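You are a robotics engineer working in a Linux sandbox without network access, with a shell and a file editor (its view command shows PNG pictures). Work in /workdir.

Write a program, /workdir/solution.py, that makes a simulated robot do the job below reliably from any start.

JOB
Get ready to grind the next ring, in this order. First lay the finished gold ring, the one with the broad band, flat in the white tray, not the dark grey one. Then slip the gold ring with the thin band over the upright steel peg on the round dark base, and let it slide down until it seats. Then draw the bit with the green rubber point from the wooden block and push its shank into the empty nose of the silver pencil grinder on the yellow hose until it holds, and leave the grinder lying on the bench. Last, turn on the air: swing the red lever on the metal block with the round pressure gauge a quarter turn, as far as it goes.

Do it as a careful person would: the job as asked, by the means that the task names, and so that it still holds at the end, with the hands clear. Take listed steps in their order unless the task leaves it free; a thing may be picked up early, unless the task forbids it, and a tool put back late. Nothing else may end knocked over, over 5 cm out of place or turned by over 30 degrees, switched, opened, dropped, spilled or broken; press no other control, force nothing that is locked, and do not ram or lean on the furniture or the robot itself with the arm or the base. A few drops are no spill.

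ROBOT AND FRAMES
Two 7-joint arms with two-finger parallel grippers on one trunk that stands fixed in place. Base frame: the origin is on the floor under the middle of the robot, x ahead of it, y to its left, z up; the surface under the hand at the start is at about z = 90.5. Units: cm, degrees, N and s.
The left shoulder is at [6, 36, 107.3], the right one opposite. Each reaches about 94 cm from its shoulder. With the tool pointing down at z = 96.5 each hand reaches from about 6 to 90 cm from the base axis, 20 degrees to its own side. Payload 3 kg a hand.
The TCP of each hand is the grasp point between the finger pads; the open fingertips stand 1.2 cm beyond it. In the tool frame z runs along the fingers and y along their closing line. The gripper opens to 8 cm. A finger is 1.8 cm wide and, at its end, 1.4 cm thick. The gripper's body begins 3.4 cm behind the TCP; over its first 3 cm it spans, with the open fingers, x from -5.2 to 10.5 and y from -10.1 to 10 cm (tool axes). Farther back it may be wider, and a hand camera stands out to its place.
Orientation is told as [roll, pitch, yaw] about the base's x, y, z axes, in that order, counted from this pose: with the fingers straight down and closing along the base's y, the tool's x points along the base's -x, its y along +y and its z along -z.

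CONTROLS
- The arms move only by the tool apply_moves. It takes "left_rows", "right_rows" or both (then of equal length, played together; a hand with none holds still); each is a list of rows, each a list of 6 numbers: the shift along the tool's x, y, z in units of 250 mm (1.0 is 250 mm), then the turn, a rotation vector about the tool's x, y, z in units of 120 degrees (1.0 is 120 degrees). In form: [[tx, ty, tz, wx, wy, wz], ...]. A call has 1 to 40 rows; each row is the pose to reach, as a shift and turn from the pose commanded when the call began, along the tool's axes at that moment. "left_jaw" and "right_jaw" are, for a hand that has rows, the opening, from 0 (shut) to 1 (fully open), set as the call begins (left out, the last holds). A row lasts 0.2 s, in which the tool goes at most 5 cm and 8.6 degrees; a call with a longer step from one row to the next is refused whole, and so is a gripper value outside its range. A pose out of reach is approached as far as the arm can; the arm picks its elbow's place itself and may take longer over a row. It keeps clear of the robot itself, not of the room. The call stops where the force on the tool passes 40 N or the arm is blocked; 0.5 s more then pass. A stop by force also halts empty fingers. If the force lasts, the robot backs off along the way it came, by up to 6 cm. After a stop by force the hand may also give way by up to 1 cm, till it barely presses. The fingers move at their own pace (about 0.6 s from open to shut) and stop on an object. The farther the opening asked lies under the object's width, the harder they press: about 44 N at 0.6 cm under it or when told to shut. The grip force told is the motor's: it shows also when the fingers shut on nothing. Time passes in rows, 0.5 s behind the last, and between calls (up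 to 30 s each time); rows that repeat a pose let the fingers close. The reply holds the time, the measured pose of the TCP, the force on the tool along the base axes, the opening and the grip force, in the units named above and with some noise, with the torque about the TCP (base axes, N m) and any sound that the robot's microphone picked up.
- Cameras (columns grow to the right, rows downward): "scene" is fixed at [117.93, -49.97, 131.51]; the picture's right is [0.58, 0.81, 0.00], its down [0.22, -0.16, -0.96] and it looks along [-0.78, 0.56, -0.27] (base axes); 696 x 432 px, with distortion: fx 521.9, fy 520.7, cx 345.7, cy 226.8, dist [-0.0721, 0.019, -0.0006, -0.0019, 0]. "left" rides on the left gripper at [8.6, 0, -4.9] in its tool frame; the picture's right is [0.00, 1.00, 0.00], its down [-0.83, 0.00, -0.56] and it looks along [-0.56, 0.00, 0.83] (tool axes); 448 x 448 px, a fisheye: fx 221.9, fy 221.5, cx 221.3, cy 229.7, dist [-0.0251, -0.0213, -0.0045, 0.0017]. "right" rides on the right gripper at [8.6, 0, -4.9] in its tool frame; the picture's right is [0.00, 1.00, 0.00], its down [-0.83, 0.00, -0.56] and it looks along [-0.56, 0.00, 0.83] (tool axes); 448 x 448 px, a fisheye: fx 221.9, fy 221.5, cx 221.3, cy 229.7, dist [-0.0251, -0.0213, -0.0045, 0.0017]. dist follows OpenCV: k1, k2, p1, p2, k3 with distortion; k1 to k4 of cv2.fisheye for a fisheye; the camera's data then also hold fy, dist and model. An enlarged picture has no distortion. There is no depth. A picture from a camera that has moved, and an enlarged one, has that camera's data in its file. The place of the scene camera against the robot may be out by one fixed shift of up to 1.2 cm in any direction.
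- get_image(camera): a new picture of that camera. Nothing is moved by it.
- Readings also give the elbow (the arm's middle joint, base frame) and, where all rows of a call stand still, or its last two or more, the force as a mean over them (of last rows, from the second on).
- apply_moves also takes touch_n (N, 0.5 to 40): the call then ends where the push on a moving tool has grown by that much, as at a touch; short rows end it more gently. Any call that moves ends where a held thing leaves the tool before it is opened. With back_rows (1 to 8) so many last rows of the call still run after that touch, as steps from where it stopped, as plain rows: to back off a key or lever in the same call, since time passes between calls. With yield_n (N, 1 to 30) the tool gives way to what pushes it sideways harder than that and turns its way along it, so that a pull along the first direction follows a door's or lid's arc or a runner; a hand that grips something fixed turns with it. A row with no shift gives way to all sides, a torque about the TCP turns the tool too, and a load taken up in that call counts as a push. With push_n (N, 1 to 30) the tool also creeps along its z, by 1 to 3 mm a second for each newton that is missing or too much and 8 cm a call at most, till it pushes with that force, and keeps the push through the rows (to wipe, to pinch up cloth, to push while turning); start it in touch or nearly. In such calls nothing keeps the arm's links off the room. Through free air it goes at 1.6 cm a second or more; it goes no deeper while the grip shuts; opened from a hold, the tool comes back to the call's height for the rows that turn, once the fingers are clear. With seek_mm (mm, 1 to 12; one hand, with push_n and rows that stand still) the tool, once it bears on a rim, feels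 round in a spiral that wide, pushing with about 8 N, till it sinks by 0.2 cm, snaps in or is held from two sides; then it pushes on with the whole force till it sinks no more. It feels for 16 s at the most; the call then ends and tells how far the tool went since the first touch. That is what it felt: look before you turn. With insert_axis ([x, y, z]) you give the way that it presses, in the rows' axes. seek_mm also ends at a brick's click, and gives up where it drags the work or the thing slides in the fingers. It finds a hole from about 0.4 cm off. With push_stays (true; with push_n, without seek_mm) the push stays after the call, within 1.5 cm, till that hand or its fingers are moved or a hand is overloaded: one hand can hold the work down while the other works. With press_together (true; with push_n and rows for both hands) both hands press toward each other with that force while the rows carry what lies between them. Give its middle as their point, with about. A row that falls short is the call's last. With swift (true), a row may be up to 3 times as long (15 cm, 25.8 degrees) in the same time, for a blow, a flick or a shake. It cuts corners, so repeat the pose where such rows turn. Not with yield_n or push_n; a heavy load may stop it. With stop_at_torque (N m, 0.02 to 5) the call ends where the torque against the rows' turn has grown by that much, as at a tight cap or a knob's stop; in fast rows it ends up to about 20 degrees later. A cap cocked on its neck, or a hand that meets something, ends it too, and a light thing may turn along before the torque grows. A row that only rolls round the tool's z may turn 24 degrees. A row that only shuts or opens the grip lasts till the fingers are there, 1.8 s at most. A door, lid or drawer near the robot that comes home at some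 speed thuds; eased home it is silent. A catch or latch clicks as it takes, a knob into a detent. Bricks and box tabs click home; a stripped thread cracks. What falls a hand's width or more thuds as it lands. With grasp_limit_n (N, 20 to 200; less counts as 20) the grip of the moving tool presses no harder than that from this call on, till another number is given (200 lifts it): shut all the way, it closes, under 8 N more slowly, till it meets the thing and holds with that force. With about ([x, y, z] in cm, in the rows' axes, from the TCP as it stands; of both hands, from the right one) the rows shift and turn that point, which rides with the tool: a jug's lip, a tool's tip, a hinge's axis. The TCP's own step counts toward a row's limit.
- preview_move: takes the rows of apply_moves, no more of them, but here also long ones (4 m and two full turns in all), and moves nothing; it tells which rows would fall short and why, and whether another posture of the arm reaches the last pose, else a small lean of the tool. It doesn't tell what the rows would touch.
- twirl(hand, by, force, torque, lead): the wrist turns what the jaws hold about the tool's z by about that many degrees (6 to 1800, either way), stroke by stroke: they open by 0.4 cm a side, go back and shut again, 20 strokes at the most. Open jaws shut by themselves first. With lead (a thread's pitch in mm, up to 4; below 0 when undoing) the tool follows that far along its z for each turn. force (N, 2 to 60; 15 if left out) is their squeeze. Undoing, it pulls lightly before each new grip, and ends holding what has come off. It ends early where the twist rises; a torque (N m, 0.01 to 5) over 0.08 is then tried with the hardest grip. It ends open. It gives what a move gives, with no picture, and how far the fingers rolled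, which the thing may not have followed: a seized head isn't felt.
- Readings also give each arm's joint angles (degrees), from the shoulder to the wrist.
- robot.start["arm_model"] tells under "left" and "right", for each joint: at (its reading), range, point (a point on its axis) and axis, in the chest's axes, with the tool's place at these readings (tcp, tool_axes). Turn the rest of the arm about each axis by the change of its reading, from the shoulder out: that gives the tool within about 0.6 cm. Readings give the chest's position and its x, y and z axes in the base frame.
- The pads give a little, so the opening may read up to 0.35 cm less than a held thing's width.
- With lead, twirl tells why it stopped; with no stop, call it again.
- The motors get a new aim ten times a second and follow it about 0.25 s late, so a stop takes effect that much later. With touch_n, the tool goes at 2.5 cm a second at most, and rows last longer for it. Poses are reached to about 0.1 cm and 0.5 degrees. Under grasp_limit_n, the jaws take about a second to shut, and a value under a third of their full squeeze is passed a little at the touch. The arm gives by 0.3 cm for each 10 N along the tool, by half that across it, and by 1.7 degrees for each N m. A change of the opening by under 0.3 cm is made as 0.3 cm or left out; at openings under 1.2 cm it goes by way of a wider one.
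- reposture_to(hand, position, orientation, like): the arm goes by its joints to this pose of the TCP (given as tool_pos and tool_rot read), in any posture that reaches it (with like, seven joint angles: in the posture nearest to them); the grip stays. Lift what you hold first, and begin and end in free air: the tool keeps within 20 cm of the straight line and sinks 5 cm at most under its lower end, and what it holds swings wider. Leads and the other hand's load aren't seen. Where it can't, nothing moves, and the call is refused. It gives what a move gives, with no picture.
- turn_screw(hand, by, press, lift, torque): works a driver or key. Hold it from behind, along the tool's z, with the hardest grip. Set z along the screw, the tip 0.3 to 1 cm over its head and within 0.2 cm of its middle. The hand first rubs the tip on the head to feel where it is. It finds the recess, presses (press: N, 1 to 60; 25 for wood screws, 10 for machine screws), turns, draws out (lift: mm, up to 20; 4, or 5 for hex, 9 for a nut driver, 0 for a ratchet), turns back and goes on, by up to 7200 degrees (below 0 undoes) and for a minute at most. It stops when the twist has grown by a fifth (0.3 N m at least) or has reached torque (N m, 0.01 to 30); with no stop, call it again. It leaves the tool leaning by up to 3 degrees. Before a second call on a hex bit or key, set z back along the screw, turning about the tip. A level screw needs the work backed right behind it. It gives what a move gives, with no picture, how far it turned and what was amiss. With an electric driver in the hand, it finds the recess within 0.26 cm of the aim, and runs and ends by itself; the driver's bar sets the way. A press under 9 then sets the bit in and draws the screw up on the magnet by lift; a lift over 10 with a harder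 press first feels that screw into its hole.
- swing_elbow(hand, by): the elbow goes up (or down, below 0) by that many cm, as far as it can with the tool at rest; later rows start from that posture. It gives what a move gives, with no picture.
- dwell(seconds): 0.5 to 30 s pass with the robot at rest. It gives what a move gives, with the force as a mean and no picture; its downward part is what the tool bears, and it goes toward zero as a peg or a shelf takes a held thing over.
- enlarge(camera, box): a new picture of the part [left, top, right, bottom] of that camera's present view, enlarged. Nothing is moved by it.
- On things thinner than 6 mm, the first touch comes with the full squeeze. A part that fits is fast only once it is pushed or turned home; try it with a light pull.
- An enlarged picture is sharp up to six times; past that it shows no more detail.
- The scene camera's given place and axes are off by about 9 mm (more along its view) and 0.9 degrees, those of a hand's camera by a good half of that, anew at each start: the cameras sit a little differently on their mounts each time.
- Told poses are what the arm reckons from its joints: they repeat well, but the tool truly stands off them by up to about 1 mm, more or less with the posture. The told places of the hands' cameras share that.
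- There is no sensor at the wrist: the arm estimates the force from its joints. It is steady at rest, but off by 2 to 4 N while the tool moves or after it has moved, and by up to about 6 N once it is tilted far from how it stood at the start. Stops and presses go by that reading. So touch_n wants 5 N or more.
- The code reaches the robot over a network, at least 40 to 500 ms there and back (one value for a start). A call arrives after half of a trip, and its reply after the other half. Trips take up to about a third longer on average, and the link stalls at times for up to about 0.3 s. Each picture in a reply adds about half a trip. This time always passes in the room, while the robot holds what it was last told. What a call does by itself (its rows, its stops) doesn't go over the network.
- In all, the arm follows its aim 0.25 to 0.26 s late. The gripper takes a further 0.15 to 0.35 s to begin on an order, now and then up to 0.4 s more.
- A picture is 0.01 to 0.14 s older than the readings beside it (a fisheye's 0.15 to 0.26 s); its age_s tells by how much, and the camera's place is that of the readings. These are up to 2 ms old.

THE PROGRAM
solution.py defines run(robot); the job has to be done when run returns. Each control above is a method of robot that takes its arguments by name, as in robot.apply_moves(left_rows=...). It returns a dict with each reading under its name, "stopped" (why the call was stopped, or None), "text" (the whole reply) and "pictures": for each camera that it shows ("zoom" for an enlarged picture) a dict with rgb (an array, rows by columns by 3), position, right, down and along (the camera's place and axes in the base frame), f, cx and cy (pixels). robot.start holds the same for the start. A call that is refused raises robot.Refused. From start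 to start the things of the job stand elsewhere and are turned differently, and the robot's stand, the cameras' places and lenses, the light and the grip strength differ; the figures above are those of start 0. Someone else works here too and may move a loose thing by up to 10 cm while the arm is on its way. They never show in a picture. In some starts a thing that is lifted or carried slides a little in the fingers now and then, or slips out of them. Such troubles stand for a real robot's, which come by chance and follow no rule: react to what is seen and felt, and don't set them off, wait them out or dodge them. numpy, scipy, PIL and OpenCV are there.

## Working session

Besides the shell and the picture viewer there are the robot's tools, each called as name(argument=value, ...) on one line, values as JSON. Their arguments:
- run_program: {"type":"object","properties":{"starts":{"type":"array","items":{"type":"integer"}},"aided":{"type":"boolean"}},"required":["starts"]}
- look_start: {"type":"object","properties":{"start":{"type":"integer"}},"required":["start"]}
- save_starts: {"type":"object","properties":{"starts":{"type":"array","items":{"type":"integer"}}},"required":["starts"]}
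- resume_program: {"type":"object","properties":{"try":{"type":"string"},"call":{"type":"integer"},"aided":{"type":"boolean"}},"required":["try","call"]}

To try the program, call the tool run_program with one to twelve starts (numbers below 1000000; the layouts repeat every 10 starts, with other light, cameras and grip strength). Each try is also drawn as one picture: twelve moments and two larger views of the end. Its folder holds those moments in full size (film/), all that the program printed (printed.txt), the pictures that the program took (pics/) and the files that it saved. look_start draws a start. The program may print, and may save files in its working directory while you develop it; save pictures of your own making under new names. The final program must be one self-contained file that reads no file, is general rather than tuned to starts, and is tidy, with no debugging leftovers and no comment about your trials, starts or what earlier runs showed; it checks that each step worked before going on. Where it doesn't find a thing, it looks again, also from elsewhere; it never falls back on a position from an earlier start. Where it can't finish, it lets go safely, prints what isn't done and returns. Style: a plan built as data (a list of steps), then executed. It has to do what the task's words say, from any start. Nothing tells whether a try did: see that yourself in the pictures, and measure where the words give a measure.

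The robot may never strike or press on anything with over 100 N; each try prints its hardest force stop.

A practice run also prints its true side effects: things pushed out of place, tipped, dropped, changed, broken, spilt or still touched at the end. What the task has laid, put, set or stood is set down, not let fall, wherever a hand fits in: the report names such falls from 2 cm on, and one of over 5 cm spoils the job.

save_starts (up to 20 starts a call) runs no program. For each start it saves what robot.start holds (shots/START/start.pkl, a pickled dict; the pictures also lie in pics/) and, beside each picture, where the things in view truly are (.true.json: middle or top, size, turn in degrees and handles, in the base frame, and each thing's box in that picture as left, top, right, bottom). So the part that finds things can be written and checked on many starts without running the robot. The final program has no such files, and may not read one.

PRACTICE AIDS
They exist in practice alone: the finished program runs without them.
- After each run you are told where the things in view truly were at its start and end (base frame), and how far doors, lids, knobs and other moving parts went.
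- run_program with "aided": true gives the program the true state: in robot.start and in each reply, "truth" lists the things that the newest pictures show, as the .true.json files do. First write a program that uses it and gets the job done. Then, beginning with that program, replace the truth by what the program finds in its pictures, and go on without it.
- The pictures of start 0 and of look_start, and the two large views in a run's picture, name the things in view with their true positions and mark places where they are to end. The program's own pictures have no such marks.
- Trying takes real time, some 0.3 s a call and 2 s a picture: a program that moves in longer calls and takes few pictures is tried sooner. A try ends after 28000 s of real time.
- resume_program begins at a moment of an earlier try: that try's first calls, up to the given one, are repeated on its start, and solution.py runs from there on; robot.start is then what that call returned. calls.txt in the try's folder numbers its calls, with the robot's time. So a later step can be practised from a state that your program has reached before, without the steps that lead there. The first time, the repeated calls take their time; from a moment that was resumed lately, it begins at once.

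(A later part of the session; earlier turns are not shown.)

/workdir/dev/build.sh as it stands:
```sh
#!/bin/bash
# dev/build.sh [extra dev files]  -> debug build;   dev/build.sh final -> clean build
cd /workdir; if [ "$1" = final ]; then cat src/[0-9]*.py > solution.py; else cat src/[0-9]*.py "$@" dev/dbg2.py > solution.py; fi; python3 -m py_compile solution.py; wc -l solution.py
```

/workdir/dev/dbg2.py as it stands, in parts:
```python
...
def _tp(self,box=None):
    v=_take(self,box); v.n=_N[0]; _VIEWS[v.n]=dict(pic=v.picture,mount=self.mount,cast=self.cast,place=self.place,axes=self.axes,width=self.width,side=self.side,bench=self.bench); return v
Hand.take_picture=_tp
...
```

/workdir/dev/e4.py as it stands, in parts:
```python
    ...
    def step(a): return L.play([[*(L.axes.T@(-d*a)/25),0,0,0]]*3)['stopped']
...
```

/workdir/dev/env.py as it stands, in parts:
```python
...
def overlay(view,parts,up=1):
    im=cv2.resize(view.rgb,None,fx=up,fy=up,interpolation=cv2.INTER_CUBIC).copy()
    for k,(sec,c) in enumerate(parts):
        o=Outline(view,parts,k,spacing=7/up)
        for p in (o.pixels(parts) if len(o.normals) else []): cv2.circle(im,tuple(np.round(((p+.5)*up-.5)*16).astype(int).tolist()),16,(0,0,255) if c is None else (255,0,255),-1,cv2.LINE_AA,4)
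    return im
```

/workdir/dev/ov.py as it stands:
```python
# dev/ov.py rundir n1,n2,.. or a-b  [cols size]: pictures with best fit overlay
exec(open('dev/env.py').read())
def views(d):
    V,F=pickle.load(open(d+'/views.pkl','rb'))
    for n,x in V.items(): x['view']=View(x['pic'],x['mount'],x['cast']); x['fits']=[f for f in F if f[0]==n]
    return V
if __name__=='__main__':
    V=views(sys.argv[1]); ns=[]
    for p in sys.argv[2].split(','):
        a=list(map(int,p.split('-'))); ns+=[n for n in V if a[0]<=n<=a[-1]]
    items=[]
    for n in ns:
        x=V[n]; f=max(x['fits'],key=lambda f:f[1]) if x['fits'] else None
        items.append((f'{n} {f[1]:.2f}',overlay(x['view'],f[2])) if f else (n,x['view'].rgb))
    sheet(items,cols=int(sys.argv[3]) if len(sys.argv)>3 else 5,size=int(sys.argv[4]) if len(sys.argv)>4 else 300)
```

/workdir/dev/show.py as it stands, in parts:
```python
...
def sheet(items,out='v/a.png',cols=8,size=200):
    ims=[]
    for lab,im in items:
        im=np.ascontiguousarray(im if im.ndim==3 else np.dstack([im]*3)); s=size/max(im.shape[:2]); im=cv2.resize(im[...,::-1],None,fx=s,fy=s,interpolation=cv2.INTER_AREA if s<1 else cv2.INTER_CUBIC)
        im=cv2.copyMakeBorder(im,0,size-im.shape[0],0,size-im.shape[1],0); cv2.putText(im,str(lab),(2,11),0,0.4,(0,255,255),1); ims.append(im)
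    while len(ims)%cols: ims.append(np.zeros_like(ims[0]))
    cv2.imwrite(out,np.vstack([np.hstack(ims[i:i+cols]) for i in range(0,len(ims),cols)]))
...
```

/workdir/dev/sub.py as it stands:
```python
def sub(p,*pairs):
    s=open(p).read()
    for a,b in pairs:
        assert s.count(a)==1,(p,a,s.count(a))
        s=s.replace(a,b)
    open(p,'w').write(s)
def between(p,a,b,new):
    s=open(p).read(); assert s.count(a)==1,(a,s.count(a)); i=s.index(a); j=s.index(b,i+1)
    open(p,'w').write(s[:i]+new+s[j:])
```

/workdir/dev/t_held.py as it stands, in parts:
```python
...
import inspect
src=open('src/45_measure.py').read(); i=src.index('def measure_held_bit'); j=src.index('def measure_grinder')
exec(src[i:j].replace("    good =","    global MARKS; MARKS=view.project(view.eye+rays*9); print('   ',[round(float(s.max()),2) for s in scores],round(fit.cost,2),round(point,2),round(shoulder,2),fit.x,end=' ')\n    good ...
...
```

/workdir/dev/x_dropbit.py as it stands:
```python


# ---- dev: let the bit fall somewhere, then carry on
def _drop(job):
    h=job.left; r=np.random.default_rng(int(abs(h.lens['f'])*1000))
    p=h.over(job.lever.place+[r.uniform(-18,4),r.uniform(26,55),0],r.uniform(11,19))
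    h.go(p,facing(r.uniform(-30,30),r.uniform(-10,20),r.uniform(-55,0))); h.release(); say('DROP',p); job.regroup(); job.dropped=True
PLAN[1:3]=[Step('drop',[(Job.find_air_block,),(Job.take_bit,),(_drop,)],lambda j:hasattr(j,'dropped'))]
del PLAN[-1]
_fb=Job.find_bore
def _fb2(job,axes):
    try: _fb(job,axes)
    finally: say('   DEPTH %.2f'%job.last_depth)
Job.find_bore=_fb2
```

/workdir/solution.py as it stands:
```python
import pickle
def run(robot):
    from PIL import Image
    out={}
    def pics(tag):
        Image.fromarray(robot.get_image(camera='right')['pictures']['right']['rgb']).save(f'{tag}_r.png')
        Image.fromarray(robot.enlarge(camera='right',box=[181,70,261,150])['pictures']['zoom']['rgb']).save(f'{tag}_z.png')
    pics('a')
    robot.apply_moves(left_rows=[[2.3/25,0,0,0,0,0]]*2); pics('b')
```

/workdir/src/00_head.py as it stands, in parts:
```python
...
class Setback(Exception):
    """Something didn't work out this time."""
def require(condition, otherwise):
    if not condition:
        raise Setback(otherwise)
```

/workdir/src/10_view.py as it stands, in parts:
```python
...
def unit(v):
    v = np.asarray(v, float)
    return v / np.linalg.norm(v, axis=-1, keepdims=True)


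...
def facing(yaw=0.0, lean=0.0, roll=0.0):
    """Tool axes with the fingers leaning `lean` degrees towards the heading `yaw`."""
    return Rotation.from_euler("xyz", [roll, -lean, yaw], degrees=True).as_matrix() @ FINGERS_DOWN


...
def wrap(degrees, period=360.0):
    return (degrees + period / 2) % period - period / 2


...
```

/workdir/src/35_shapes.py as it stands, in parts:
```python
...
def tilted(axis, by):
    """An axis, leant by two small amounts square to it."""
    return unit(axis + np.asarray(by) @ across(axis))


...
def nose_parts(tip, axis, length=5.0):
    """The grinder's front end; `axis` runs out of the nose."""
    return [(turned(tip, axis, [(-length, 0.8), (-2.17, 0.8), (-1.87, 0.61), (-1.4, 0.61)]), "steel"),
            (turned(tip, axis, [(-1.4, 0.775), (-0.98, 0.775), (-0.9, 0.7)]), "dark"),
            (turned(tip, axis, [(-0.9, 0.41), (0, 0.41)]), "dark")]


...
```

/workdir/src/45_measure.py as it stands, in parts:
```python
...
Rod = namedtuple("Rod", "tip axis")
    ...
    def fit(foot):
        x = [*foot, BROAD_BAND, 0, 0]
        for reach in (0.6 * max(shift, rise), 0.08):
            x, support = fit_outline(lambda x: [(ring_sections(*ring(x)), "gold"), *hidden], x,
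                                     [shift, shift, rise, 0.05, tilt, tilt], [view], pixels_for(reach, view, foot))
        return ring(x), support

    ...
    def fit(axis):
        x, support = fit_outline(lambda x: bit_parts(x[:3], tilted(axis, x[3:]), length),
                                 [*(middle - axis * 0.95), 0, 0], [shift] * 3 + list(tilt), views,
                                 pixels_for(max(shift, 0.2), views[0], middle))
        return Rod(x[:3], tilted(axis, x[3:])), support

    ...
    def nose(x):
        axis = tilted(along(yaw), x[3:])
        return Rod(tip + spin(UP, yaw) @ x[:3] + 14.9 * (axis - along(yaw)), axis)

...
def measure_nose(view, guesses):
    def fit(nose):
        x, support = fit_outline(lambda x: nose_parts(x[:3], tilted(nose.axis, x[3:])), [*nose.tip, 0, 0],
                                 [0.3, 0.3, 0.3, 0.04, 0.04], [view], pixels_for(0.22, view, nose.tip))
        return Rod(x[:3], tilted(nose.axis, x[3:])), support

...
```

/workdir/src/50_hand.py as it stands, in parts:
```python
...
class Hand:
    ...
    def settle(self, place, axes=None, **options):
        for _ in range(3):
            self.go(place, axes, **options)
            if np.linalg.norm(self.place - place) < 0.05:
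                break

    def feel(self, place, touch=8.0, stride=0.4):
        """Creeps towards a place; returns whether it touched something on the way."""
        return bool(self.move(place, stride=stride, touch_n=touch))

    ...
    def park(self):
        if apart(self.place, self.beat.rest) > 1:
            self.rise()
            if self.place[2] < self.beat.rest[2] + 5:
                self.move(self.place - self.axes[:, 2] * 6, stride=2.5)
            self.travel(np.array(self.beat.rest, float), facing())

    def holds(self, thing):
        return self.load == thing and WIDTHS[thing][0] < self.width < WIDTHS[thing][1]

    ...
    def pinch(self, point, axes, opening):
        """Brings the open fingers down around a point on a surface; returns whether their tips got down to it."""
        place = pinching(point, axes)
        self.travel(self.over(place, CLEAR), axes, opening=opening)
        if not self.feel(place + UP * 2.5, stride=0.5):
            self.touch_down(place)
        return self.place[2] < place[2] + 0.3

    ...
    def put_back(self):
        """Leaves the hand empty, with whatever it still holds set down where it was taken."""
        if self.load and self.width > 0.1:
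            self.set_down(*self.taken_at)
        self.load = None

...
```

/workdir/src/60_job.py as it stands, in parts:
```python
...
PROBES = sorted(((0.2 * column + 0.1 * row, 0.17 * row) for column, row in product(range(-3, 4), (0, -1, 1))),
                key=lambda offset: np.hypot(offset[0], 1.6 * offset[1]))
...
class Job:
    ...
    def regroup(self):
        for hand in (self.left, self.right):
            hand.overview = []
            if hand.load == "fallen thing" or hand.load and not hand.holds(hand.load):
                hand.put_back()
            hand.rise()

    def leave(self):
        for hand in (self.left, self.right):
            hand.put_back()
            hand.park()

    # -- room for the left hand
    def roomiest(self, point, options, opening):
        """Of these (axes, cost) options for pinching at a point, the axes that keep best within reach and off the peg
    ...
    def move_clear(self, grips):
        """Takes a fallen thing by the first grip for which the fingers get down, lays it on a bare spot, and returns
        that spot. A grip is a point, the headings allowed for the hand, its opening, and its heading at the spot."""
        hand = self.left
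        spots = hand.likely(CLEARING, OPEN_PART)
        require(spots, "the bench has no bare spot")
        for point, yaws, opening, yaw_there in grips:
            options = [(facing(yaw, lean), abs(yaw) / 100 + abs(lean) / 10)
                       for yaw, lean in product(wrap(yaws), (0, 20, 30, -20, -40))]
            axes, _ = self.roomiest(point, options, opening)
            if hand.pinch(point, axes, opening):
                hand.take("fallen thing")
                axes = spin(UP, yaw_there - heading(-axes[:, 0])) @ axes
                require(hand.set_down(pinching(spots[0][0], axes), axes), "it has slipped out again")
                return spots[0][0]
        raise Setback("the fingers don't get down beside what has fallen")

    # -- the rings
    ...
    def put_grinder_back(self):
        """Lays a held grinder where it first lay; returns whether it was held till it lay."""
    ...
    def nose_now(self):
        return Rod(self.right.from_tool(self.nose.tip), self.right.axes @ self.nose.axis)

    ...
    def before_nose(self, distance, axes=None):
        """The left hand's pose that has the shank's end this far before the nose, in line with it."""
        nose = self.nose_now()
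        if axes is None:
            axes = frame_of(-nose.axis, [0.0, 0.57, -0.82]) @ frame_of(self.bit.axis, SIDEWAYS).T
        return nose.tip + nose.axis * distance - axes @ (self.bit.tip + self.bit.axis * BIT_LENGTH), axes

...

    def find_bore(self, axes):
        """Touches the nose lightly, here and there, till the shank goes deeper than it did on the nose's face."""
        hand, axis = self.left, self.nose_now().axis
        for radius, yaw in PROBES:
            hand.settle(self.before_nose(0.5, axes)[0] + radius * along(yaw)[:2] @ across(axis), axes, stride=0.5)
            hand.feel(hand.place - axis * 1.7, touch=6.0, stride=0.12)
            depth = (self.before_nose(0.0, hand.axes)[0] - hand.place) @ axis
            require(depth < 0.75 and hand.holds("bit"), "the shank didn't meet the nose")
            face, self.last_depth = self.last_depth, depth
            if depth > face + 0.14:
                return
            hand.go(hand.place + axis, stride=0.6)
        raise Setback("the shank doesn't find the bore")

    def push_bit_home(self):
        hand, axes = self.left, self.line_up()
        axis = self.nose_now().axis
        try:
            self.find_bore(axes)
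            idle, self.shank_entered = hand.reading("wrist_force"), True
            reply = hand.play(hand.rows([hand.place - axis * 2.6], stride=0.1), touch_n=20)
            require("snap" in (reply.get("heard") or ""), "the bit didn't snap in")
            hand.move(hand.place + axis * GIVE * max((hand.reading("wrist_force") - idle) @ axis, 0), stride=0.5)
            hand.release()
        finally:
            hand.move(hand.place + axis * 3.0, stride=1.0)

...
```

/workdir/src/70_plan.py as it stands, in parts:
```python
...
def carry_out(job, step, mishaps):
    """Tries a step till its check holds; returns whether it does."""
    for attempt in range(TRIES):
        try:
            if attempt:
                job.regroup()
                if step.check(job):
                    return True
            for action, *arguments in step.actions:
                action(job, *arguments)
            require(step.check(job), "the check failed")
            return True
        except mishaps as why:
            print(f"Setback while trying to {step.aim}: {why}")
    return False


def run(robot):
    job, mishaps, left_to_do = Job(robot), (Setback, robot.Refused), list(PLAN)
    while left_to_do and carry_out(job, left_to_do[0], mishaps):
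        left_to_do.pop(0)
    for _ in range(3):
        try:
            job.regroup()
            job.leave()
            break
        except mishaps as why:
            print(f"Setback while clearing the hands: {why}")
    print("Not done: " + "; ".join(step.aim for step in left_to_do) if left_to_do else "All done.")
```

```bash
cd /workdir && cat > /tmp/ed.py <<'E'
exec(open('dev/sub.py').read())
J='src/60_job.py'
between(J,"    def find_bore(self, axes):","    def push_bit_home(",'''    def find_bore(self, axes):
        """Touches the nose lightly, here and there, till the shank goes deeper than it did on the nose's face."""
        hand, axis, misses = self.left, self.nose_now().axis, []
        for offset in np.array(PROBES[:3] + PROBES) @ [np.cross(axes[:, 1], axis), axes[:, 1]]:
            if any(np.linalg.norm(offset - miss) < 0.42 for miss in misses):
                continue
            hand.settle(self.before_nose(0.5, axes)[0] + offset, axes, stride=0.5)
            hand.feel(hand.place - axis * 1.7, touch=6.0, stride=0.12)
            require(hand.holds("bit"), "the bit has slipped out")
            depth = (self.before_nose(0.0, hand.axes)[0] - hand.place) @ axis
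            if depth > 0.75:
                misses.append(offset)
            else:
                face, self.last_depth = self.last_depth, depth
                if depth > face + 0.14:
                    return
            hand.go(hand.place + axis * (depth + 0.9), stride=0.6)
        raise Setback("the shank doesn't find the bore")

''')
sub(J,
('''    def leave(self):
        for hand in (self.left, self.right):
            hand.put_back()
            hand.park()
''','''    def clear_hands(self):
        self.put_grinder_back()
        for hand in (self.right, self.left):
            hand.put_back()
            hand.park()
'''),
('''        raise Setback("the fingers don't get down beside what has fallen")
''','''        self.make_room(*grips[0][:2])
        raise Setback("the fingers don't get down beside what has fallen")

    def make_room(self, point, yaws):
        """Wipes just over a fallen thing with the shut fingers, from its free side, to nudge aside what hems it in."""
        hand = self.left
        axes, _ = self.roomiest(point, [(facing(yaw), abs(yaw) / 100) for yaw in wrap(yaws)], 0.0)
        for way in (axes[:, 1], -axes[:, 1]):
            if hand.pinch(point - way * 2.0, axes, 0.0):
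                hand.go(hand.place + UP * 0.8, stride=1.0)
                hand.feel(hand.place + way * 3.4)
                return
'''))
sub('src/70_plan.py',
('''                job.regroup()
                if step.check(job):
                    return True
''','''                job.regroup()
                if step.check(job):
                    return True
                if attempt % 3 == 0:
                    job.clear_hands()
'''),('job.leave()','job.clear_hands()'),
('"""Tries a step till its check holds; returns whether it does."""','"""Tries a step till its check holds, now and then from empty hands; returns whether it does."""'))
sub('src/45_measure.py',
('''    def fit(nose):
        x, support = fit_outline(lambda x: nose_parts(x[:3], tilted(nose.axis, x[3:])), [*nose.tip, 0, 0],
''','''    def fit(nose):
        order = 1 if (view.eye - nose.tip) @ nose.axis > 0 else -1
        x, support = fit_outline(lambda x: nose_parts(x[:3], tilted(nose.axis, x[3:]))[::order], [*nose.tip, 0, 0],
'''))
E
python3 /tmp/ed.py; cat > dev/t_nose3.py <<'E'
exec(open('dev/ov.py').read().split("if __name__")[0])
import re
items=[]
for d in sorted(glob.glob(sys.argv[1])):
    L=open(d+'/dbg.txt').read().split('\n'); V=views(d); k=0
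    for i,l in enumerate(L):
        if 'measure_nose (' in l:
            p=np.array(re.findall(r'-?\d+\.?\d*',l.split('measure_nose')[1]),float)
            n=[int(x.split()[0]) for x in L[max(i-12,0):i] if ' enlarge' in x][-1]; v=V[n]['view']
            if (v.eye-p[:3])@p[3:]>0: continue
            Q=[]; f0=fit_outline
            def fit_outline(*a):
                r=f0(*a); Q.append(round(r[1],2)); return r
            b=measure_nose(v,[Rod(p[:3],unit(p[3:]))]); fit_outline=f0
            print(d[5:],n,l.split('measure')[0][-10:],p,Q,b and np.r_[b.tip,b.axis]); k+=1
            if b and k<=2: items.append((d[5:]+f' {n}',overlay(v,nose_parts(*b)[::-1])))
            if k>5: break
sheet(items[:10],cols=5,size=300)
E
python3 dev/t_nose3.py 'runs/028*'
```

```text
028_start54 154  q0.62     [ 64.92  -6.15 106.19   1.    -0.09  -0.04] [0.92] [ 64.74  -5.85 106.36   1.    -0.04  -0.02]
028_start54 220  q0.66     [ 64.7   -5.85 106.55   1.    -0.     0.02] [0.91] [ 64.66  -5.77 106.61   1.     0.01   0.04]
028_start54 222  q0.62     [ 64.67  -5.87 106.47   1.    -0.03   0.  ] [0.77] [ 64.66  -5.86 106.47   1.    -0.03   0.  ]
028_start54 231  q0.49     [ 63.78  -5.66 106.48   1.    -0.06   0.01] [0.89] [ 63.79  -5.62 106.5    1.    -0.04   0.03]
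028_start57 107  q0.51     [ 59.67  -1.17 106.26   1.    -0.04   0.03] [0.93] [ 59.66  -1.17 106.25   1.    -0.04   0.03]
028_start57 111  q0.63     [ 59.66  -1.17 106.23   1.    -0.06   0.02] [0.8] [ 59.67  -1.18 106.22   1.    -0.06   0.02]
028_start57 118  q0.50     [ 59.68  -1.33 106.18   1.    -0.06   0.01] [0.95] [ 59.65  -1.22 106.24   1.    -0.03   0.03]
028_start57 121  q0.63     [ 59.64  -1.23 106.25   1.    -0.05   0.02] [0.77] [ 59.63  -1.22 106.26   1.    -0.05   0.02]
028_start57 130  q0.50     [ 59.7   -1.18 106.3    1.    -0.04   0.03] [0.95] [ 59.67  -1.12 106.33   1.    -0.02   0.04]
028_start57 132  q0.65     [ 59.69  -1.11 106.29   1.    -0.05   0.02] [0.79] [ 59.67  -1.09 106.3    1.    -0.05   0.02]
028_start58 109  q0.98     [ 59.67  -5.81 106.31   1.     0.01   0.03] [0.98] [ 59.66  -5.84 106.29   1.    -0.     0.02]
028_start58 112  q0.66     [ 59.7   -5.87 106.28   1.    -0.03   0.01] [0.81] [ 59.71  -5.87 106.28   1.    -0.03   0.02]
028_start58 124  q0.67     [ 59.63  -6.01 106.27   1.    -0.05  -0.  ] [0.98] [ 59.61  -5.94 106.32   1.    -0.02   0.02]
028_start58 128  q0.69     [ 59.62  -5.91 106.34   1.    -0.03   0.02] [0.84] [ 59.63  -5.9  106.34   1.    -0.02   0.02]
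028_start58 136  q0.98     [ 59.59  -5.9  106.35   1.    -0.02   0.03] [0.97] [ 59.57  -5.83 106.39   1.    -0.01   0.03]
028_start58 139  q0.67     [ 59.6   -5.85 106.38   1.    -0.03   0.03] [0.8] [ 59.6   -5.85 106.39   1.    -0.02   0.03]
028_start60 106  q0.66     [ 64.89  -0.72 106.25   1.    -0.01   0.03] [0.9] [ 64.82  -0.63 106.32   1.    -0.01   0.03]
028_start60 110  q0.65     [ 64.91  -0.71 106.3    1.    -0.04   0.02] [0.81] [ 64.89  -0.7  106.3    1.    -0.04   0.02]
028_start60 141  q0.47     [ 62.79   0.28 106.01   1.    -0.02   0.02] [0.9] [ 62.78   0.35 106.04   1.     0.01   0.03]
028_start62 136  q0.51     [ 69.7   -0.9  106.15   1.    -0.04  -0.  ] [0.97] [ 69.67  -0.83 106.18   1.    -0.02   0.01]
028_start62 138  q0.65     [ 69.69  -0.73 106.24   1.    -0.02   0.02] [0.81] [ 69.7   -0.72 106.25   1.    -0.01   0.03]
028_start62 145  q0.59     [ 68.74  -0.36 106.16   1.    -0.01   0.03] [0.94] [ 68.73  -0.33 106.17   1.    -0.     0.03]
```

View /workdir/v/a.png

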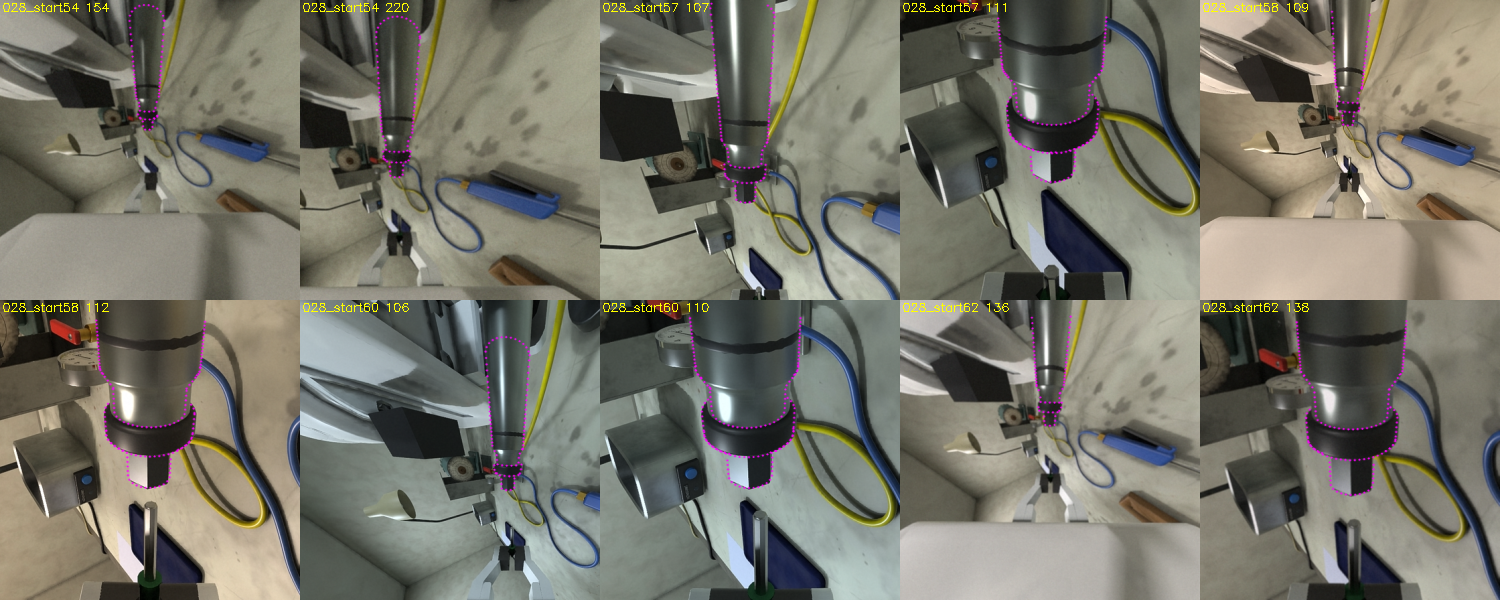

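```bash
cd /workdir && python3 - <<'E'
exec(open('dev/sub.py').read())
sub('dev/dbg2.py',("side=self.side,bench=self.bench)","side=self.side,bench=self.bench,truth=dict(self.robot.last))"))
E
dev/build.sh dev/x_dropbit.py
```

```text
1585 solution.py
```

run_program(starts=[56,57,58], aided=true)

```text
start 56: the program ran to its end; ended at 668 s after 422 calls; force stops 0; side effects: rubber bit tipped; picture: runs/030_start56/film.png
truly, at the start (base frame, cm): broad cast ring middle [46.5, 23.2, 90.8], turned 10.0 degrees; white ring tray top [46.1, 33.8, 90.8], turned -8.0 degrees; rough ring middle [45.7, -5.8, 90.7], turned 51.0 degrees; steel ring peg top [44.6, 5.2, 94.4], turned 47.0 degrees; pencil air grinder middle [62.5, -5.2, 91.5], turned 80.0 degrees; red air cock middle [69.0, -28.7, 96.7], turned to 0.0 degrees (shut 0.0, open 90.0); wooden ring stick middle [66.8, 31.0, 91.6], turned 94.0 degrees; white ring tray middle [46.1, 33.8, 91.3], turned -8.0 degrees; red rouge bar middle [75.0, 24.0, 91.6], turned 100.0 degrees; cotton polishing mop middle [71.0, -45.5, 102.0], turned to 0.0 degrees (shut 0.0, open 360.0); yellow polishing cloth middle [75.2, 45.3, 90.6], its own corners [[84.0, 36.8, 90.6], [83.6, 53.6, 90.7], [66.9, 53.4, 90.8], [67.2, 36.7, 90.6]], 100% lying open; white felt bob middle [81.0, 15.0, 93.5], turned 90.0 degrees; steel ring peg middle [44.6, 5.2, 94.7], turned 47.0 degrees; yellow grinder hose middle [71.3, -16.8, 91.8]
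truly, at the end (base frame, cm): broad cast ring middle [46.5, 23.2, 90.8], turned 10.0 degrees; white ring tray top [46.1, 33.8, 90.8], turned -8.0 degrees; rough ring middle [45.7, -5.8, 90.7], turned 51.0 degrees; steel ring peg top [44.6, 5.2, 94.4], turned 47.0 degrees; pencil air grinder middle [62.5, -5.2, 91.5], turned 79.0 degrees; red air cock middle [69.0, -28.7, 96.7], turned to 0.0 degrees (shut 0.0, open 90.0); white ring tray middle [46.1, 33.8, 91.3], turned -8.0 degrees; wooden ring stick middle [66.8, 31.0, 91.6], turned 94.0 degrees; vice jaw middle [38.2, -57.0, 97.5], slid to -0.0 (shut 0.0, open 8.0); red rouge bar middle [75.0, 24.0, 91.6], turned 100.0 degrees; vice screw bar middle [30.7, -57.0, 95.1], turned to -0.0 degrees (shut 0.0, open 200.0); yellow polishing cloth middle [75.2, 45.3, 90.6], its own corners [[84.0, 36.8, 90.6], [83.6, 53.6, 90.7], [66.9, 53.4, 90.8], [67.2, 36.7, 90.6]], 100% lying open; cotton polishing mop middle [71.0, -45.5, 102.0], turned to 0.0 degrees (shut 0.0, open 360.0); steel ring peg middle [44.6, 5.2, 94.7], turned 47.0 degrees; white felt bob middle [81.0, 15.1, 93.5], turned 91.0 degrees; blow gun trigger middle [67.2, 3.7, 91.4], turned to -0.0 degrees (shut 0.0, open 14.0)
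truly, parts that move: red air cock turns from 0 (shut) to 90 (open) degrees: 0 at the start, 0 to 0 on the way, 0 at the end; cotton polishing mop turns from 0 (shut) to 360 (open) degrees: 0 at the start, 0 to 0 on the way, 0 at the end; vice jaw slides from 0 (shut) to 80 (open) mm: -0 at the start, -0 to -0 on the way, -0 at the end; vice screw bar turns from 0 (shut) to 200 (open) degrees: -0 at the start, -0 to -0 on the way, -0 at the end; blow gun trigger turns from 0 (shut) to 14 (open) degrees: -0 at the start, -0 to -0 on the way, -0 at the end; knurled throttle collar turns from 0 (shut) to 90 (open) degrees: 0 at the start, 0 to 0 on the way, 0 at the end; press ram slides from 0 (shut) to 42 (open) mm: 0 at the start, 0 to 0 on the way, 0 at the end; bench scale tare button slides from 0 (shut) to 2 (open) mm: -0 at the start, -0 to -0 on the way, -0 at the end
Setback while trying to push the green bit into the grinder's nose: the bit has slipped out
Setback while trying to push the green bit into the grinder's nose: the green bit can't be found
Setback while trying to push the green bit into the grinder's nose: the green bit can't be found
Setback while trying to push the green bit into the grinder's nose: the green bit can't be found
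Setback while trying to push the green bit into the grinder's nose: the green bit can't be found
Setback while trying to push the green bit into the grinder's nose: the green bit can't be found
Setback while trying to push the green bit into the grinder's nose: the green bit can't be found
Setback while trying to push the green bit into the grinder's nose: the green bit can't be found
Setback while trying to push the green bit into the grinder's nose: the green bit can't be found
Setback while trying to push the green bit into the grinder's nose: the green bit can't be found
Not done: push the green bit into the grinder's nose; leave the grinder lying on the bench

start 57: the program ran to its end; ended at 1221 s after 581 calls; force stops 0; side effects: none; picture: runs/030_start57/film.png
truly, at the start (base frame, cm): broad cast ring middle [35.0, 40.0, 90.8], turned 12.0 degrees; white ring tray top [50.0, 41.6, 90.8], turned -80.0 degrees; rough ring middle [53.2, 6.7, 90.7], turned -176.0 degrees; steel ring peg top [45.9, 25.5, 94.4], turned 102.0 degrees; pencil air grinder middle [57.5, -5.2, 91.5], turned 80.0 degrees; red air cock middle [64.0, -28.8, 96.7], turned to 0.0 degrees (shut 0.0, open 90.0); steel ring peg middle [45.9, 25.5, 94.7], turned 102.0 degrees; wooden ring stick middle [61.8, 31.0, 91.6], turned 94.0 degrees; white ring tray middle [50.0, 41.6, 91.3], turned -80.0 degrees; red rouge bar middle [70.0, 24.0, 91.6], turned 100.0 degrees; knurled throttle collar middle [55.2, -5.1, 91.4], turned to 0.0 degrees (shut 0.0, open 90.0); white felt bob middle [76.0, 15.0, 93.5], turned 90.0 degrees; yellow grinder hose middle [66.2, -16.8, 91.8]; yellow polishing cloth middle [70.2, 45.2, 90.6], its own corners [[79.0, 36.8, 90.6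], [78.6, 53.5, 90.7], [61.9, 53.3, 90.8], [62.2, 36.7, 90.6]], 100% lying open; blow gun trigger middle [62.2, 3.7, 91.4], turned to -0.0 degrees (shut 0.0, open 14.0); green rubber point middle [76.1, 9.1, 93.6], turned 90.0 degrees
truly, at the end (base frame, cm): broad cast ring middle [35.0, 40.0, 90.8], turned 12.0 degrees; white ring tray top [50.0, 41.6, 90.8], turned -80.0 degrees; rough ring middle [53.2, 6.7, 90.7], turned -176.0 degrees; steel ring peg top [45.9, 25.5, 94.4], turned 102.0 degrees; pencil air grinder middle [43.9, 0.1, 91.4], turned -178.0 degrees; red air cock middle [64.0, -28.8, 96.7], turned to 0.0 degrees (shut 0.0, open 90.0); white ring tray middle [50.0, 41.6, 91.3], turned -80.0 degrees; steel ring peg middle [45.9, 25.5, 94.7], turned 102.0 degrees; wooden ring stick middle [61.8, 31.0, 91.6], turned 94.0 degrees; red rouge bar middle [70.0, 24.0, 91.6], turned 100.0 degrees; vice jaw middle [33.2, -57.0, 97.5], slid to -0.0 (shut 0.0, open 8.0); yellow polishing cloth middle [70.2, 45.2, 90.6], its own corners [[79.0, 36.8, 90.6], [78.6, 53.5, 90.7], [61.9, 53.3, 90.8], [62.2, 36.7, 90.6]], 100% lying open; cotton polishing mop middle [66.0, -45.6, 102.0], turned to 0.0 degrees (shut 0.0, open 360.0); green rubber point middle [44.0, 8.7, 91.1], turned 1.0 degrees; vice screw bar middle [25.7, -57.0, 95.1], turned to -0.0 degrees (shut 0.0, open 200.0); white felt bob middle [76.1, 15.3, 93.5], turned 92.0 degrees
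truly, parts that move: red air cock turns from 0 (shut) to 90 (open) degrees: 0 at the start, 0 to 0 on the way, 0 at the end; knurled throttle collar turns from 0 (shut) to 90 (open) degrees: 0 at the start, 0 to 0.1 on the way, 0 at the end; blow gun trigger turns from 0 (shut) to 14 (open) degrees: -0 at the start, -0 to -0 on the way, -0 at the end; vice jaw slides from 0 (shut) to 80 (open) mm: -0 at the start, -0 to -0 on the way, -0 at the end; cotton polishing mop turns from 0 (shut) to 360 (open) degrees: 0 at the start, 0 to 0 on the way, 0 at the end; vice screw bar turns from 0 (shut) to 200 (open) degrees: -0 at the start, -0 to -0 on the way, -0 at the end; press ram slides from 0 (shut) to 42 (open) mm: 0 at the start, 0 to 0 on the way, 0 at the end; bench scale tare button slides from 0 (shut) to 2 (open) mm: -0 at the start, -0 to -0 on the way, -0 at the end
Setback while trying to push the green bit into the grinder's nose: the bit didn't snap in
Setback while trying to push the green bit into the grinder's nose: the shank doesn't find the bore
Setback while trying to push the green bit into the grinder's nose: the shank doesn't find the bore
Setback while trying to push the green bit into the grinder's nose: the left hand stopped: stopped in row 7 (left hand): the held thing left the tool; the commanded pose is now the measured one
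Setback while trying to push the green bit into the grinder's nose: the left hand stopped: stopped in row 3 (left hand): the held thing left the tool; the commanded pose is now the measured one
Setback while trying to push the green bit into the grinder's nose: the bit didn't snap in
Setback while trying to push the green bit into the grinder's nose: the check failed
Setback while trying to push the green bit into the grinder's nose: the bit has rolled away
Setback while trying to push the green bit into the grinder's nose: the bit has rolled away
Setback while trying to push the green bit into the grinder's nose: the bit has rolled away
Not done: push the green bit into the grinder's nose; leave the grinder lying on the bench

start 58: the program ran to its end; ended at 456 s after 278 calls; force stops 1, the hardest at 40 N; side effects: rubber bit tipped; picture: runs/030_start58/film.png
truly, at the start (base frame, cm): broad cast ring middle [46.5, 13.9, 90.8], turned 70.0 degrees; white ring tray top [48.2, 33.0, 90.8], turned -158.0 degrees; rough ring middle [49.8, 2.9, 90.7], turned 125.0 degrees; steel ring peg top [36.9, 1.9, 94.4], turned 91.0 degrees; pencil air grinder middle [57.5, -10.2, 91.5], turned 80.0 degrees; red air cock middle [64.0, -33.8, 96.7], turned to 0.0 degrees (shut 0.0, open 90.0); yellow grinder hose middle [66.2, -21.8, 91.8]; knurled throttle collar middle [55.2, -10.1, 91.4], turned to 0.0 degrees (shut 0.0, open 90.0); cotton polishing mop middle [66.0, -50.6, 102.0], turned to 0.0 degrees (shut 0.0, open 360.0); blue blow gun hose middle [71.8, -9.8, 91.0]; wooden ring stick middle [61.8, 26.0, 91.6], turned 94.0 degrees; blow gun trigger middle [62.2, -1.3, 91.4], turned to -0.0 degrees (shut 0.0, open 14.0); blue blow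 gun middle [64.6, 1.5, 91.4], turned 90.0 degrees; red rouge bar middle [70.0, 19.0, 91.6], turned 100.0 degrees; white felt bob middle [76.0, 10.0, 93.5], turned 90.0 degrees; white ring tray middle [48.2, 33.0, 91.3], turned -158.0 degrees
truly, at the end (base frame, cm): broad cast ring middle [46.5, 13.9, 90.8], turned 70.0 degrees; white ring tray top [48.2, 33.0, 90.8], turned -158.0 degrees; rough ring middle [49.8, 2.9, 90.7], turned 125.0 degrees; steel ring peg top [36.9, 1.9, 94.4], turned 91.0 degrees; pencil air grinder middle [57.7, -10.2, 91.5], turned 78.0 degrees; red air cock middle [64.0, -33.8, 96.7], turned to 0.0 degrees (shut 0.0, open 90.0); white ring tray middle [48.2, 33.0, 91.3], turned -158.0 degrees; wooden ring stick middle [61.8, 26.0, 91.6], turned 94.0 degrees; yellow polishing cloth middle [70.2, 40.2, 90.6], its own corners [[79.0, 31.8, 90.6], [78.6, 48.5, 90.7], [61.9, 48.3, 90.8], [62.2, 31.7, 90.6]], 100% lying open; red rouge bar middle [70.0, 19.0, 91.6], turned 100.0 degrees; cotton polishing mop middle [66.0, -50.6, 102.0], turned to 0.0 degrees (shut 0.0, open 360.0); vice jaw middle [33.2, -62.0, 97.5], slid to -0.0 (shut 0.0, open 8.0); vice screw bar middle [25.7, -62.0, 95.1], turned to -0.0 degrees (shut 0.0, open 200.0); white felt bob middle [76.0, 10.4, 93.5], turned 92.0 degrees; press ram middle [83.0, 56.0, 104.2], slid to 0.0 (shut 0.0, open 4.2); steel ring peg middle [36.9, 1.9, 94.7], turned 91.0 degrees
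truly, parts that move: red air cock turns from 0 (shut) to 90 (open) degrees: 0 at the start, 0 to 0 on the way, 0 at the end; knurled throttle collar turns from 0 (shut) to 90 (open) degrees: 0 at the start, 0 to 0 on the way, 0 at the end; cotton polishing mop turns from 0 (shut) to 360 (open) degrees: 0 at the start, 0 to 0 on the way, 0 at the end; blow gun trigger turns from 0 (shut) to 14 (open) degrees: -0 at the start, -0 to -0 on the way, -0 at the end; vice jaw slides from 0 (shut) to 80 (open) mm: -0 at the start, -0 to -0 on the way, -0 at the end; vice screw bar turns from 0 (shut) to 200 (open) degrees: -0 at the start, -0 to -0 on the way, -0 at the end; press ram slides from 0 (shut) to 42 (open) mm: 0 at the start, 0 to 0 on the way, 0 at the end; bench scale tare button slides from 0 (shut) to 2 (open) mm: -0 at the start, -0 to -0 on the way, -0 at the end
Setback while trying to push the green bit into the grinder's nose: the shank doesn't find the bore
Setback while trying to push the green bit into the grinder's nose: the shank doesn't find the bore
Setback while trying to push the green bit into the grinder's nose: the left hand stopped: stopped in row 4 (left hand): the held thing left the tool; the commanded pose is now the measured one
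Setback while trying to push the green bit into the grinder's nose: the left hand can't reach [ 67. -21. 103.]
Setback while trying to push the green bit into the grinder's nose: the left hand can't reach [ 66. -20. 103.]
Setback while trying to push the green bit into the grinder's nose: the left hand can't reach [ 66. -20. 103.]
Setback while trying to push the green bit into the grinder's nose: the left hand can't reach [ 66. -20. 103.]
Setback while trying to push the green bit into the grinder's nose: the left hand can't reach [ 48.  50. 114.]
Setback while trying to push the green bit into the grinder's nose: the left hand can't reach [ 40.  41. 117.]
Setback while trying to push the green bit into the grinder's nose: the left hand can't reach [ 52.  34. 112.]
Not done: push the green bit into the grinder's nose; leave the grinder lying on the bench
```

```bash
cd /workdir && cat > dev/lg.sh <<'E'
#!/bin/bash
# dev/lg.sh run from-pattern nlines [width] : compact log
sed -n "/$2/,\$p" runs/$1/dbg.txt | grep -v 'get_image\|search ((\|search ()\|pencil air\| enlarge' | sed -E "s/'(left|right)_rows': //; s/'(left|right)_jaw'/jaw/; s/ t [0-9.]+$//; s/stopped in row [0-9]+ \((left|right) hand\): the force on the tool changed.*/TOUCH/; s/( q[0-9.]+){5,}/ q../; s/T green rubber point/T/; s/, / /g" | awk '/^      T/{printf "%s", substr($0,6); next} {printf "\n%s",$0}' | cut -c1-${4:-150} | head -${3:-60}
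E
dev/lg.sh 030_start58 '^89 L' 62; echo; echo ------; dev/lg.sh 030_start56 '^DROP' 200 | grep -B22 -A3 -m1 '!!!'
```

```text
89 L {'touch_n': 5.0 19} [61.6 8.28 91.76] [0.0 0.1 50.4] F[1.3 -0.1 0.9] w1.55 TOUCH
90 L {3 jaw: 0.0} [61.6 8.29 91.76] [-0.1 0.1 50.4] F[1.4 -0.3 0.9] w0.52   T [60.8 7.3 90.9] 90
91 L {8} [61.57 8.27 104.86] [-0.1 0.2 50.4] F[0.0 -0.2 -1.4] w0.52   T [60.8 7.3 104.0] 90
92 L {4} [61.55 8.28 110.81] [-0.1 0.2 50.4] F[-0.2 -1.9 -1.5] w0.52   T [60.8 7.3 109.9] 90
93 L {12} [51.94 33.95 112.12] [0.2 0.0 0.3] F[0.3 -0.7 -1.7] w0.52   T [50.8 33.9 111.3] 90
94 R {11} [54.02 -5.99 113.94] [-0.1 5.1 0.0] F[-0.9 -1.3 2.5] w7.99   T [50.8 33.9 111.2] 90 T [50.8 33.9 111.3] 90
96 R {5} [66.0 -10.06 114.01] [0.0 -8.1 0.1] F[0.6 -0.8 1.8] w7.99  
98 R {5 jaw: 0.42} [60.28 -10.43 106.53] [0.1 14.8 -3.2] F[2.5 -1.0 2.9] w3.39  
 q0.94    measure_grinder ([ 65.14 -10.56  91.34] [ 1.   -0.04 -0.01])
100 R {5} [58.26 -10.28 95.58] [0.2 0.3 -2.4] F[-0.4 -1.4 1.4] w3.39  
101 R {'touch_n': 8.0 10} [58.36 -10.34 92.33] [0.2 0.3 -2.4] F[-0.6 -0.2 1.5] w3.39  
102 R {'touch_n': 5.0 19} [58.38 -10.27 91.75] [0.0 0.2 -2.4] F[-0.8 -1.5 0.6] w3.39 TOUCH
103 R {2} [58.37 -10.3 91.85] [0.0 0.2 -2.4] F[-0.6 -1.7 -0.5] w3.39  
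104 R {3 jaw: 0.0} [58.37 -10.3 91.84] [0.0 0.2 -2.4] F[-0.6 -2.0 -0.6] w1.48  
105 R {6} [58.4 -10.31 97.79] [0.1 0.2 -2.4] F[1.5 0.5 -0.7] w1.48  
106 R {13} [53.05 -5.97 106.54] [58.1 0.3 0.2] F[0.7 -2.0 1.0] w1.48  
107 L {14} [66.52 0.11 110.13] [-54.9 0.4 0.3] F[2.8 -1.4 0.9] w0.52   T [65.3 -0.8 109.5] 90
108 L {4} [66.41 -4.75 106.76] [-55.3 0.5 0.6] F[1.8 -0.8 1.2] w0.52   T [65.2 -5.6 106.2] 90
 q0.98    measure_nose ([ 59.66  -5.91 106.45] [ 1.   -0.04  0.02])
    measure_held_bit ([-0.71 -0.26  0.89] [ 1.    0.   -0.05])
111 L {3} [64.25 -5.28 106.77] [-54.9 -3.1 -0.3] F[3.6 -0.4 0.2] w0.52   T [63.1 -6.1 106.1] 86
112 L {2} [64.26 -5.22 106.9] [-55.5 -2.7 0.3] F[2.9 -1.4 -0.7] w0.52   T [63.1 -6.1 106.2] 87
113 L {2} [64.16 -5.19 106.81] [-55.5 -3.2 -0.2] F[1.3 -1.9 0.5] w0.52   T [63.0 -6.1 106.1] 86
 q0.74    measure_nose ([ 59.73  -5.97 106.42] [ 1.   -0.05  0.03])
    measure_held_bit None
116 L {2} [64.68 -5.33 106.78] [-55.0 -2.6 0.3] F[1.7 -1.3 0.0] w0.52   T [63.5 -6.2 106.1] 87
 q0.83    measure_nose ([ 59.68  -5.94 106.43] [ 1.   -0.04  0.03])
    measure_held_bit ([-0.62  0.21  0.88] [ 0.99  0.   -0.17])
119 L {2} [65.26 -6.01 107.01] [-55.5 -3.2 -0.2] F[1.9 -1.0 -0.1] w0.52   T [64.1 -6.9 106.3] 86
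120 L {2} [65.24 -6.01 106.92] [-55.0 -2.6 0.3] F[2.1 -0.9 0.2] w0.52   T [64.1 -6.9 106.3] 87
 q0.88    measure_nose ([ 59.7   -5.92 106.45] [ 1.   -0.03  0.03])
    measure_held_bit None
123 L {2} [63.98 -5.84 106.95] [-55.5 -3.2 -0.2] F[2.5 -2.0 -0.2] w0.52   T [62.8 -6.7 106.3] 86
124 L {2} [64.02 -5.94 106.94] [-55.0 -2.6 0.3] F[2.8 -0.5 0.5] w0.52   T [62.8 -6.8 106.3] 87
125 L {2} [63.91 -5.94 106.91] [-55.5 -3.2 -0.2] F[3.5 -1.2 0.3] w0.52   T [62.7 -6.8 106.3] 86
 q0.82    measure_nose ([ 59.73  -5.98 106.4 ] [ 1.   -0.05  0.03])
    measure_held_bit None
128 L {2} [63.62 -5.97 106.85] [-55.5 -2.7 0.3] F[3.0 -0.9 -0.3] w0.52   T [62.4 -6.8 106.2] 87
129 L {'touch_n': 6.0 16} [61.97 -5.83 106.87] [-55.0 -2.6 0.3] F[2.5 -0.7 0.3] w0.52   T [60.8 -6.8 106.2] 86
130 L {5} [63.98 -5.97 106.91] [-55.0 -2.6 0.3] F[2.0 -2.2 0.7] w0.52   T [62.8 -7.0 106.2] 86
131 L {3} [63.58 -5.67 107.29] [-55.5 -2.7 -0.2] F[1.8 -2.4 0.0] w0.52   T [62.4 -6.7 106.5] 86
132 L {'touch_n': 6.0 16} [61.92 -5.57 107.21] [-55.5 -3.1 -0.1] F[4.0 -1.5 0.1] w0.52   T [60.7 -6.6 106.5] 85
133 L {5} [63.93 -5.66 107.3] [-55.5 -3.1 -0.2] F[1.5 -1.2 0.4] w0.52   T [62.7 -6.7 106.5] 85
134 L {4} [63.6 -6.28 106.39] [-55.5 -2.6 0.3] F[2.8 -1.4 1.0] w0.52   T [62.4 -7.3 105.6] 86
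135 L {2} [63.61 -6.28 106.4] [-55.0 -3.1 -0.2] F[1.8 -2.2 0.9] w0.52   T [62.4 -7.3 105.6] 85
136 L {'touch_n': 6.0 16} [61.91 -6.23 106.41] [-55.0 -3.1 -0.2] F[2.9 -1.1 -0.1] w0.52   T [60.7 -7.2 105.6] 85
137 L {5} [63.99 -6.38 106.43] [-55.0 -3.1 -0.2] F[0.7 -2.0 0.1] w0.52   T [62.8 -7.4 105.7] 85
!!! the shank doesn't find the bore
   DEPTH 0.00
138 L {5} [66.98 -6.45 106.55] [-55.0 -3.1 -0.2] F[1.5 -1.1 0.9] w0.52   T [65.8 -7.4 105.8] 85
139 R {2} [53.08 -6.01 106.48] [58.1 -0.2 0.2] F[-0.2 -1.3 0.9] w1.48  
140 L {4} [65.64 -0.95 110.56] [-55.9 -7.3 5.2] F[1.3 -0.9 1.3] w0.52   T [64.6 -2.1 109.7] 81
141 L {4} [66.56 -5.87 107.32] [-55.8 -7.3 5.1] F[1.6 -1.1 0.2] w0.52   T [65.5 -7.0 106.5] 81
 q0.97    measure_nose ([ 59.72  -5.98 106.49] [ 1.   -0.03  0.04]) T [65.5 -6.9 106.5] 81
    measure_held_bit None
144 L {3} [64.21 -5.58 107.26] [-56.1 -8.1 6.1] F[2.8 -2.2 0.3] w0.52   T [63.2 -6.7 106.4] 80
145 L {2} [64.21 -5.6 107.36] [-56.1 -8.1 6.5] F[2.0 -1.6 -0.2] w0.52   T [63.2 -6.7 106.5] 80
146 L {2} [64.23 -5.58 107.24] [-55.5 -8.2 6.0] F[1.8 -2.2 0.5] w0.52   T [63.2 -6.7 106.4] 80
 q0.84    measure_nose ([ 59.75  -5.96 106.45] [ 1.   -0.05  0.03])
    measure_held_bit None
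149 L {2} [64.58 -5.73 107.26] [-56.1 -8.1 6.1] F[1.7 -1.8 0.2] w0.52   T [63.6 -6.8 106.4] 80

------
    measure_held_bit None
114 L {2} [70.51 -0.45 106.85] [-55.5 -4.7 3.5] F[-2.6 -2.2 0.4] w0.44   T [69.4 -1.7 106.0] 84
115 L {2} [70.47 -0.46 106.98] [-55.2 -4.2 3.5] F[-2.3 -2.1 -0.1] w0.44   T [69.4 -1.7 106.1] 84
116 L {2} [70.41 -0.41 106.84] [-55.5 -4.6 3.0] F[-1.9 -2.2 0.8] w0.44   T [69.3 -1.6 106.0] 84
 q0.79    measure_nose ([ 64.96  -0.89 106.27] [ 1.   -0.03  0.01])
    measure_held_bit None
119 L {2} [71.11 -0.42 106.93] [-55.4 -4.5 3.4] F[-2.5 -2.4 0.5] w0.44   T [70.0 -1.6 106.1] 84
120 L {2} [71.03 -0.54 106.8] [-55.4 -4.5 3.4] F[-1.6 -2.1 0.6] w0.44   T [69.9 -1.8 105.9] 84
121 L {2} [71.1 -0.44 106.89] [-55.8 -4.3 2.9] F[-1.7 -2.5 1.1] w0.44   T [70.0 -1.7 106.0] 84
 q0.79    measure_nose ([ 64.97  -0.9  106.29] [ 1.   -0.02  0.03]) T [70.0 -1.7 106.1] 84
    measure_held_bit None
124 L {2} [69.75 -0.44 106.95] [-55.2 -4.3 3.4] F[-1.0 -1.7 0.4] w0.44   T [68.6 -1.7 106.1] 84
125 L {2} [69.83 -0.38 106.84] [-55.2 -4.3 3.4] F[-1.4 -2.2 1.3] w0.44   T [68.7 -1.6 106.0] 84
126 L {2} [69.76 -0.43 106.94] [-55.5 -4.7 3.0] F[-1.1 -1.6 0.5] w0.44   T [68.6 -1.6 106.1] 84
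 q0.78    measure_nose ([ 64.96  -0.92 106.26] [ 1.   -0.04  0.01]) T [68.6 -1.7 106.1] 84
    measure_held_bit None
129 L {2} [69.39 -0.4 106.91] [-55.5 -4.1 3.3] F[-0.5 -3.0 1.1] w0.44   T [68.2 -1.6 106.1] 84
130 L {2} [69.35 -0.44 106.87] [-55.8 -4.5 3.4] F[-1.1 -2.0 1.1] w0.44   T [68.2 -1.7 106.0] 84
131 L {'touch_n': 6.0 16} [67.63 -0.33 106.76] [-55.8 -4.5 3.4] F[-0.1 -1.4 0.5] w0.44   T [66.5 -1.6 105.9] 84
132 L {5} [69.76 -0.44 106.82] [-55.8 -4.5 3.4] F[-1.9 -0.9 1.4] w0.44   T [68.6 -1.7 106.0] 84
133 L {3} [69.39 -0.15 107.29] [-55.2 -4.5 3.3] F[-1.8 -2.0 -0.4] w0.44   T [68.3 -1.4 106.4] 84
134 L {'touch_n': 6.0 16} [67.99 -0.11 107.33] [-55.2 -4.6 3.3] F[-1.3 -1.8 0.2] w0.0 stopped in row 13 (left hand): the held thing left the tool; the
!!! the bit has slipped out
   DEPTH 0.00
135 L {5} [70.94 -0.27 107.34] [-55.2 -4.5 3.3] F[-3.0 -1.8 1.0] w0.0  thud
136 L {4} [70.39 4.64 110.79] [-55.2 -4.5 3.3] F[-0.3 -2.9 1.5] w0.0  
```

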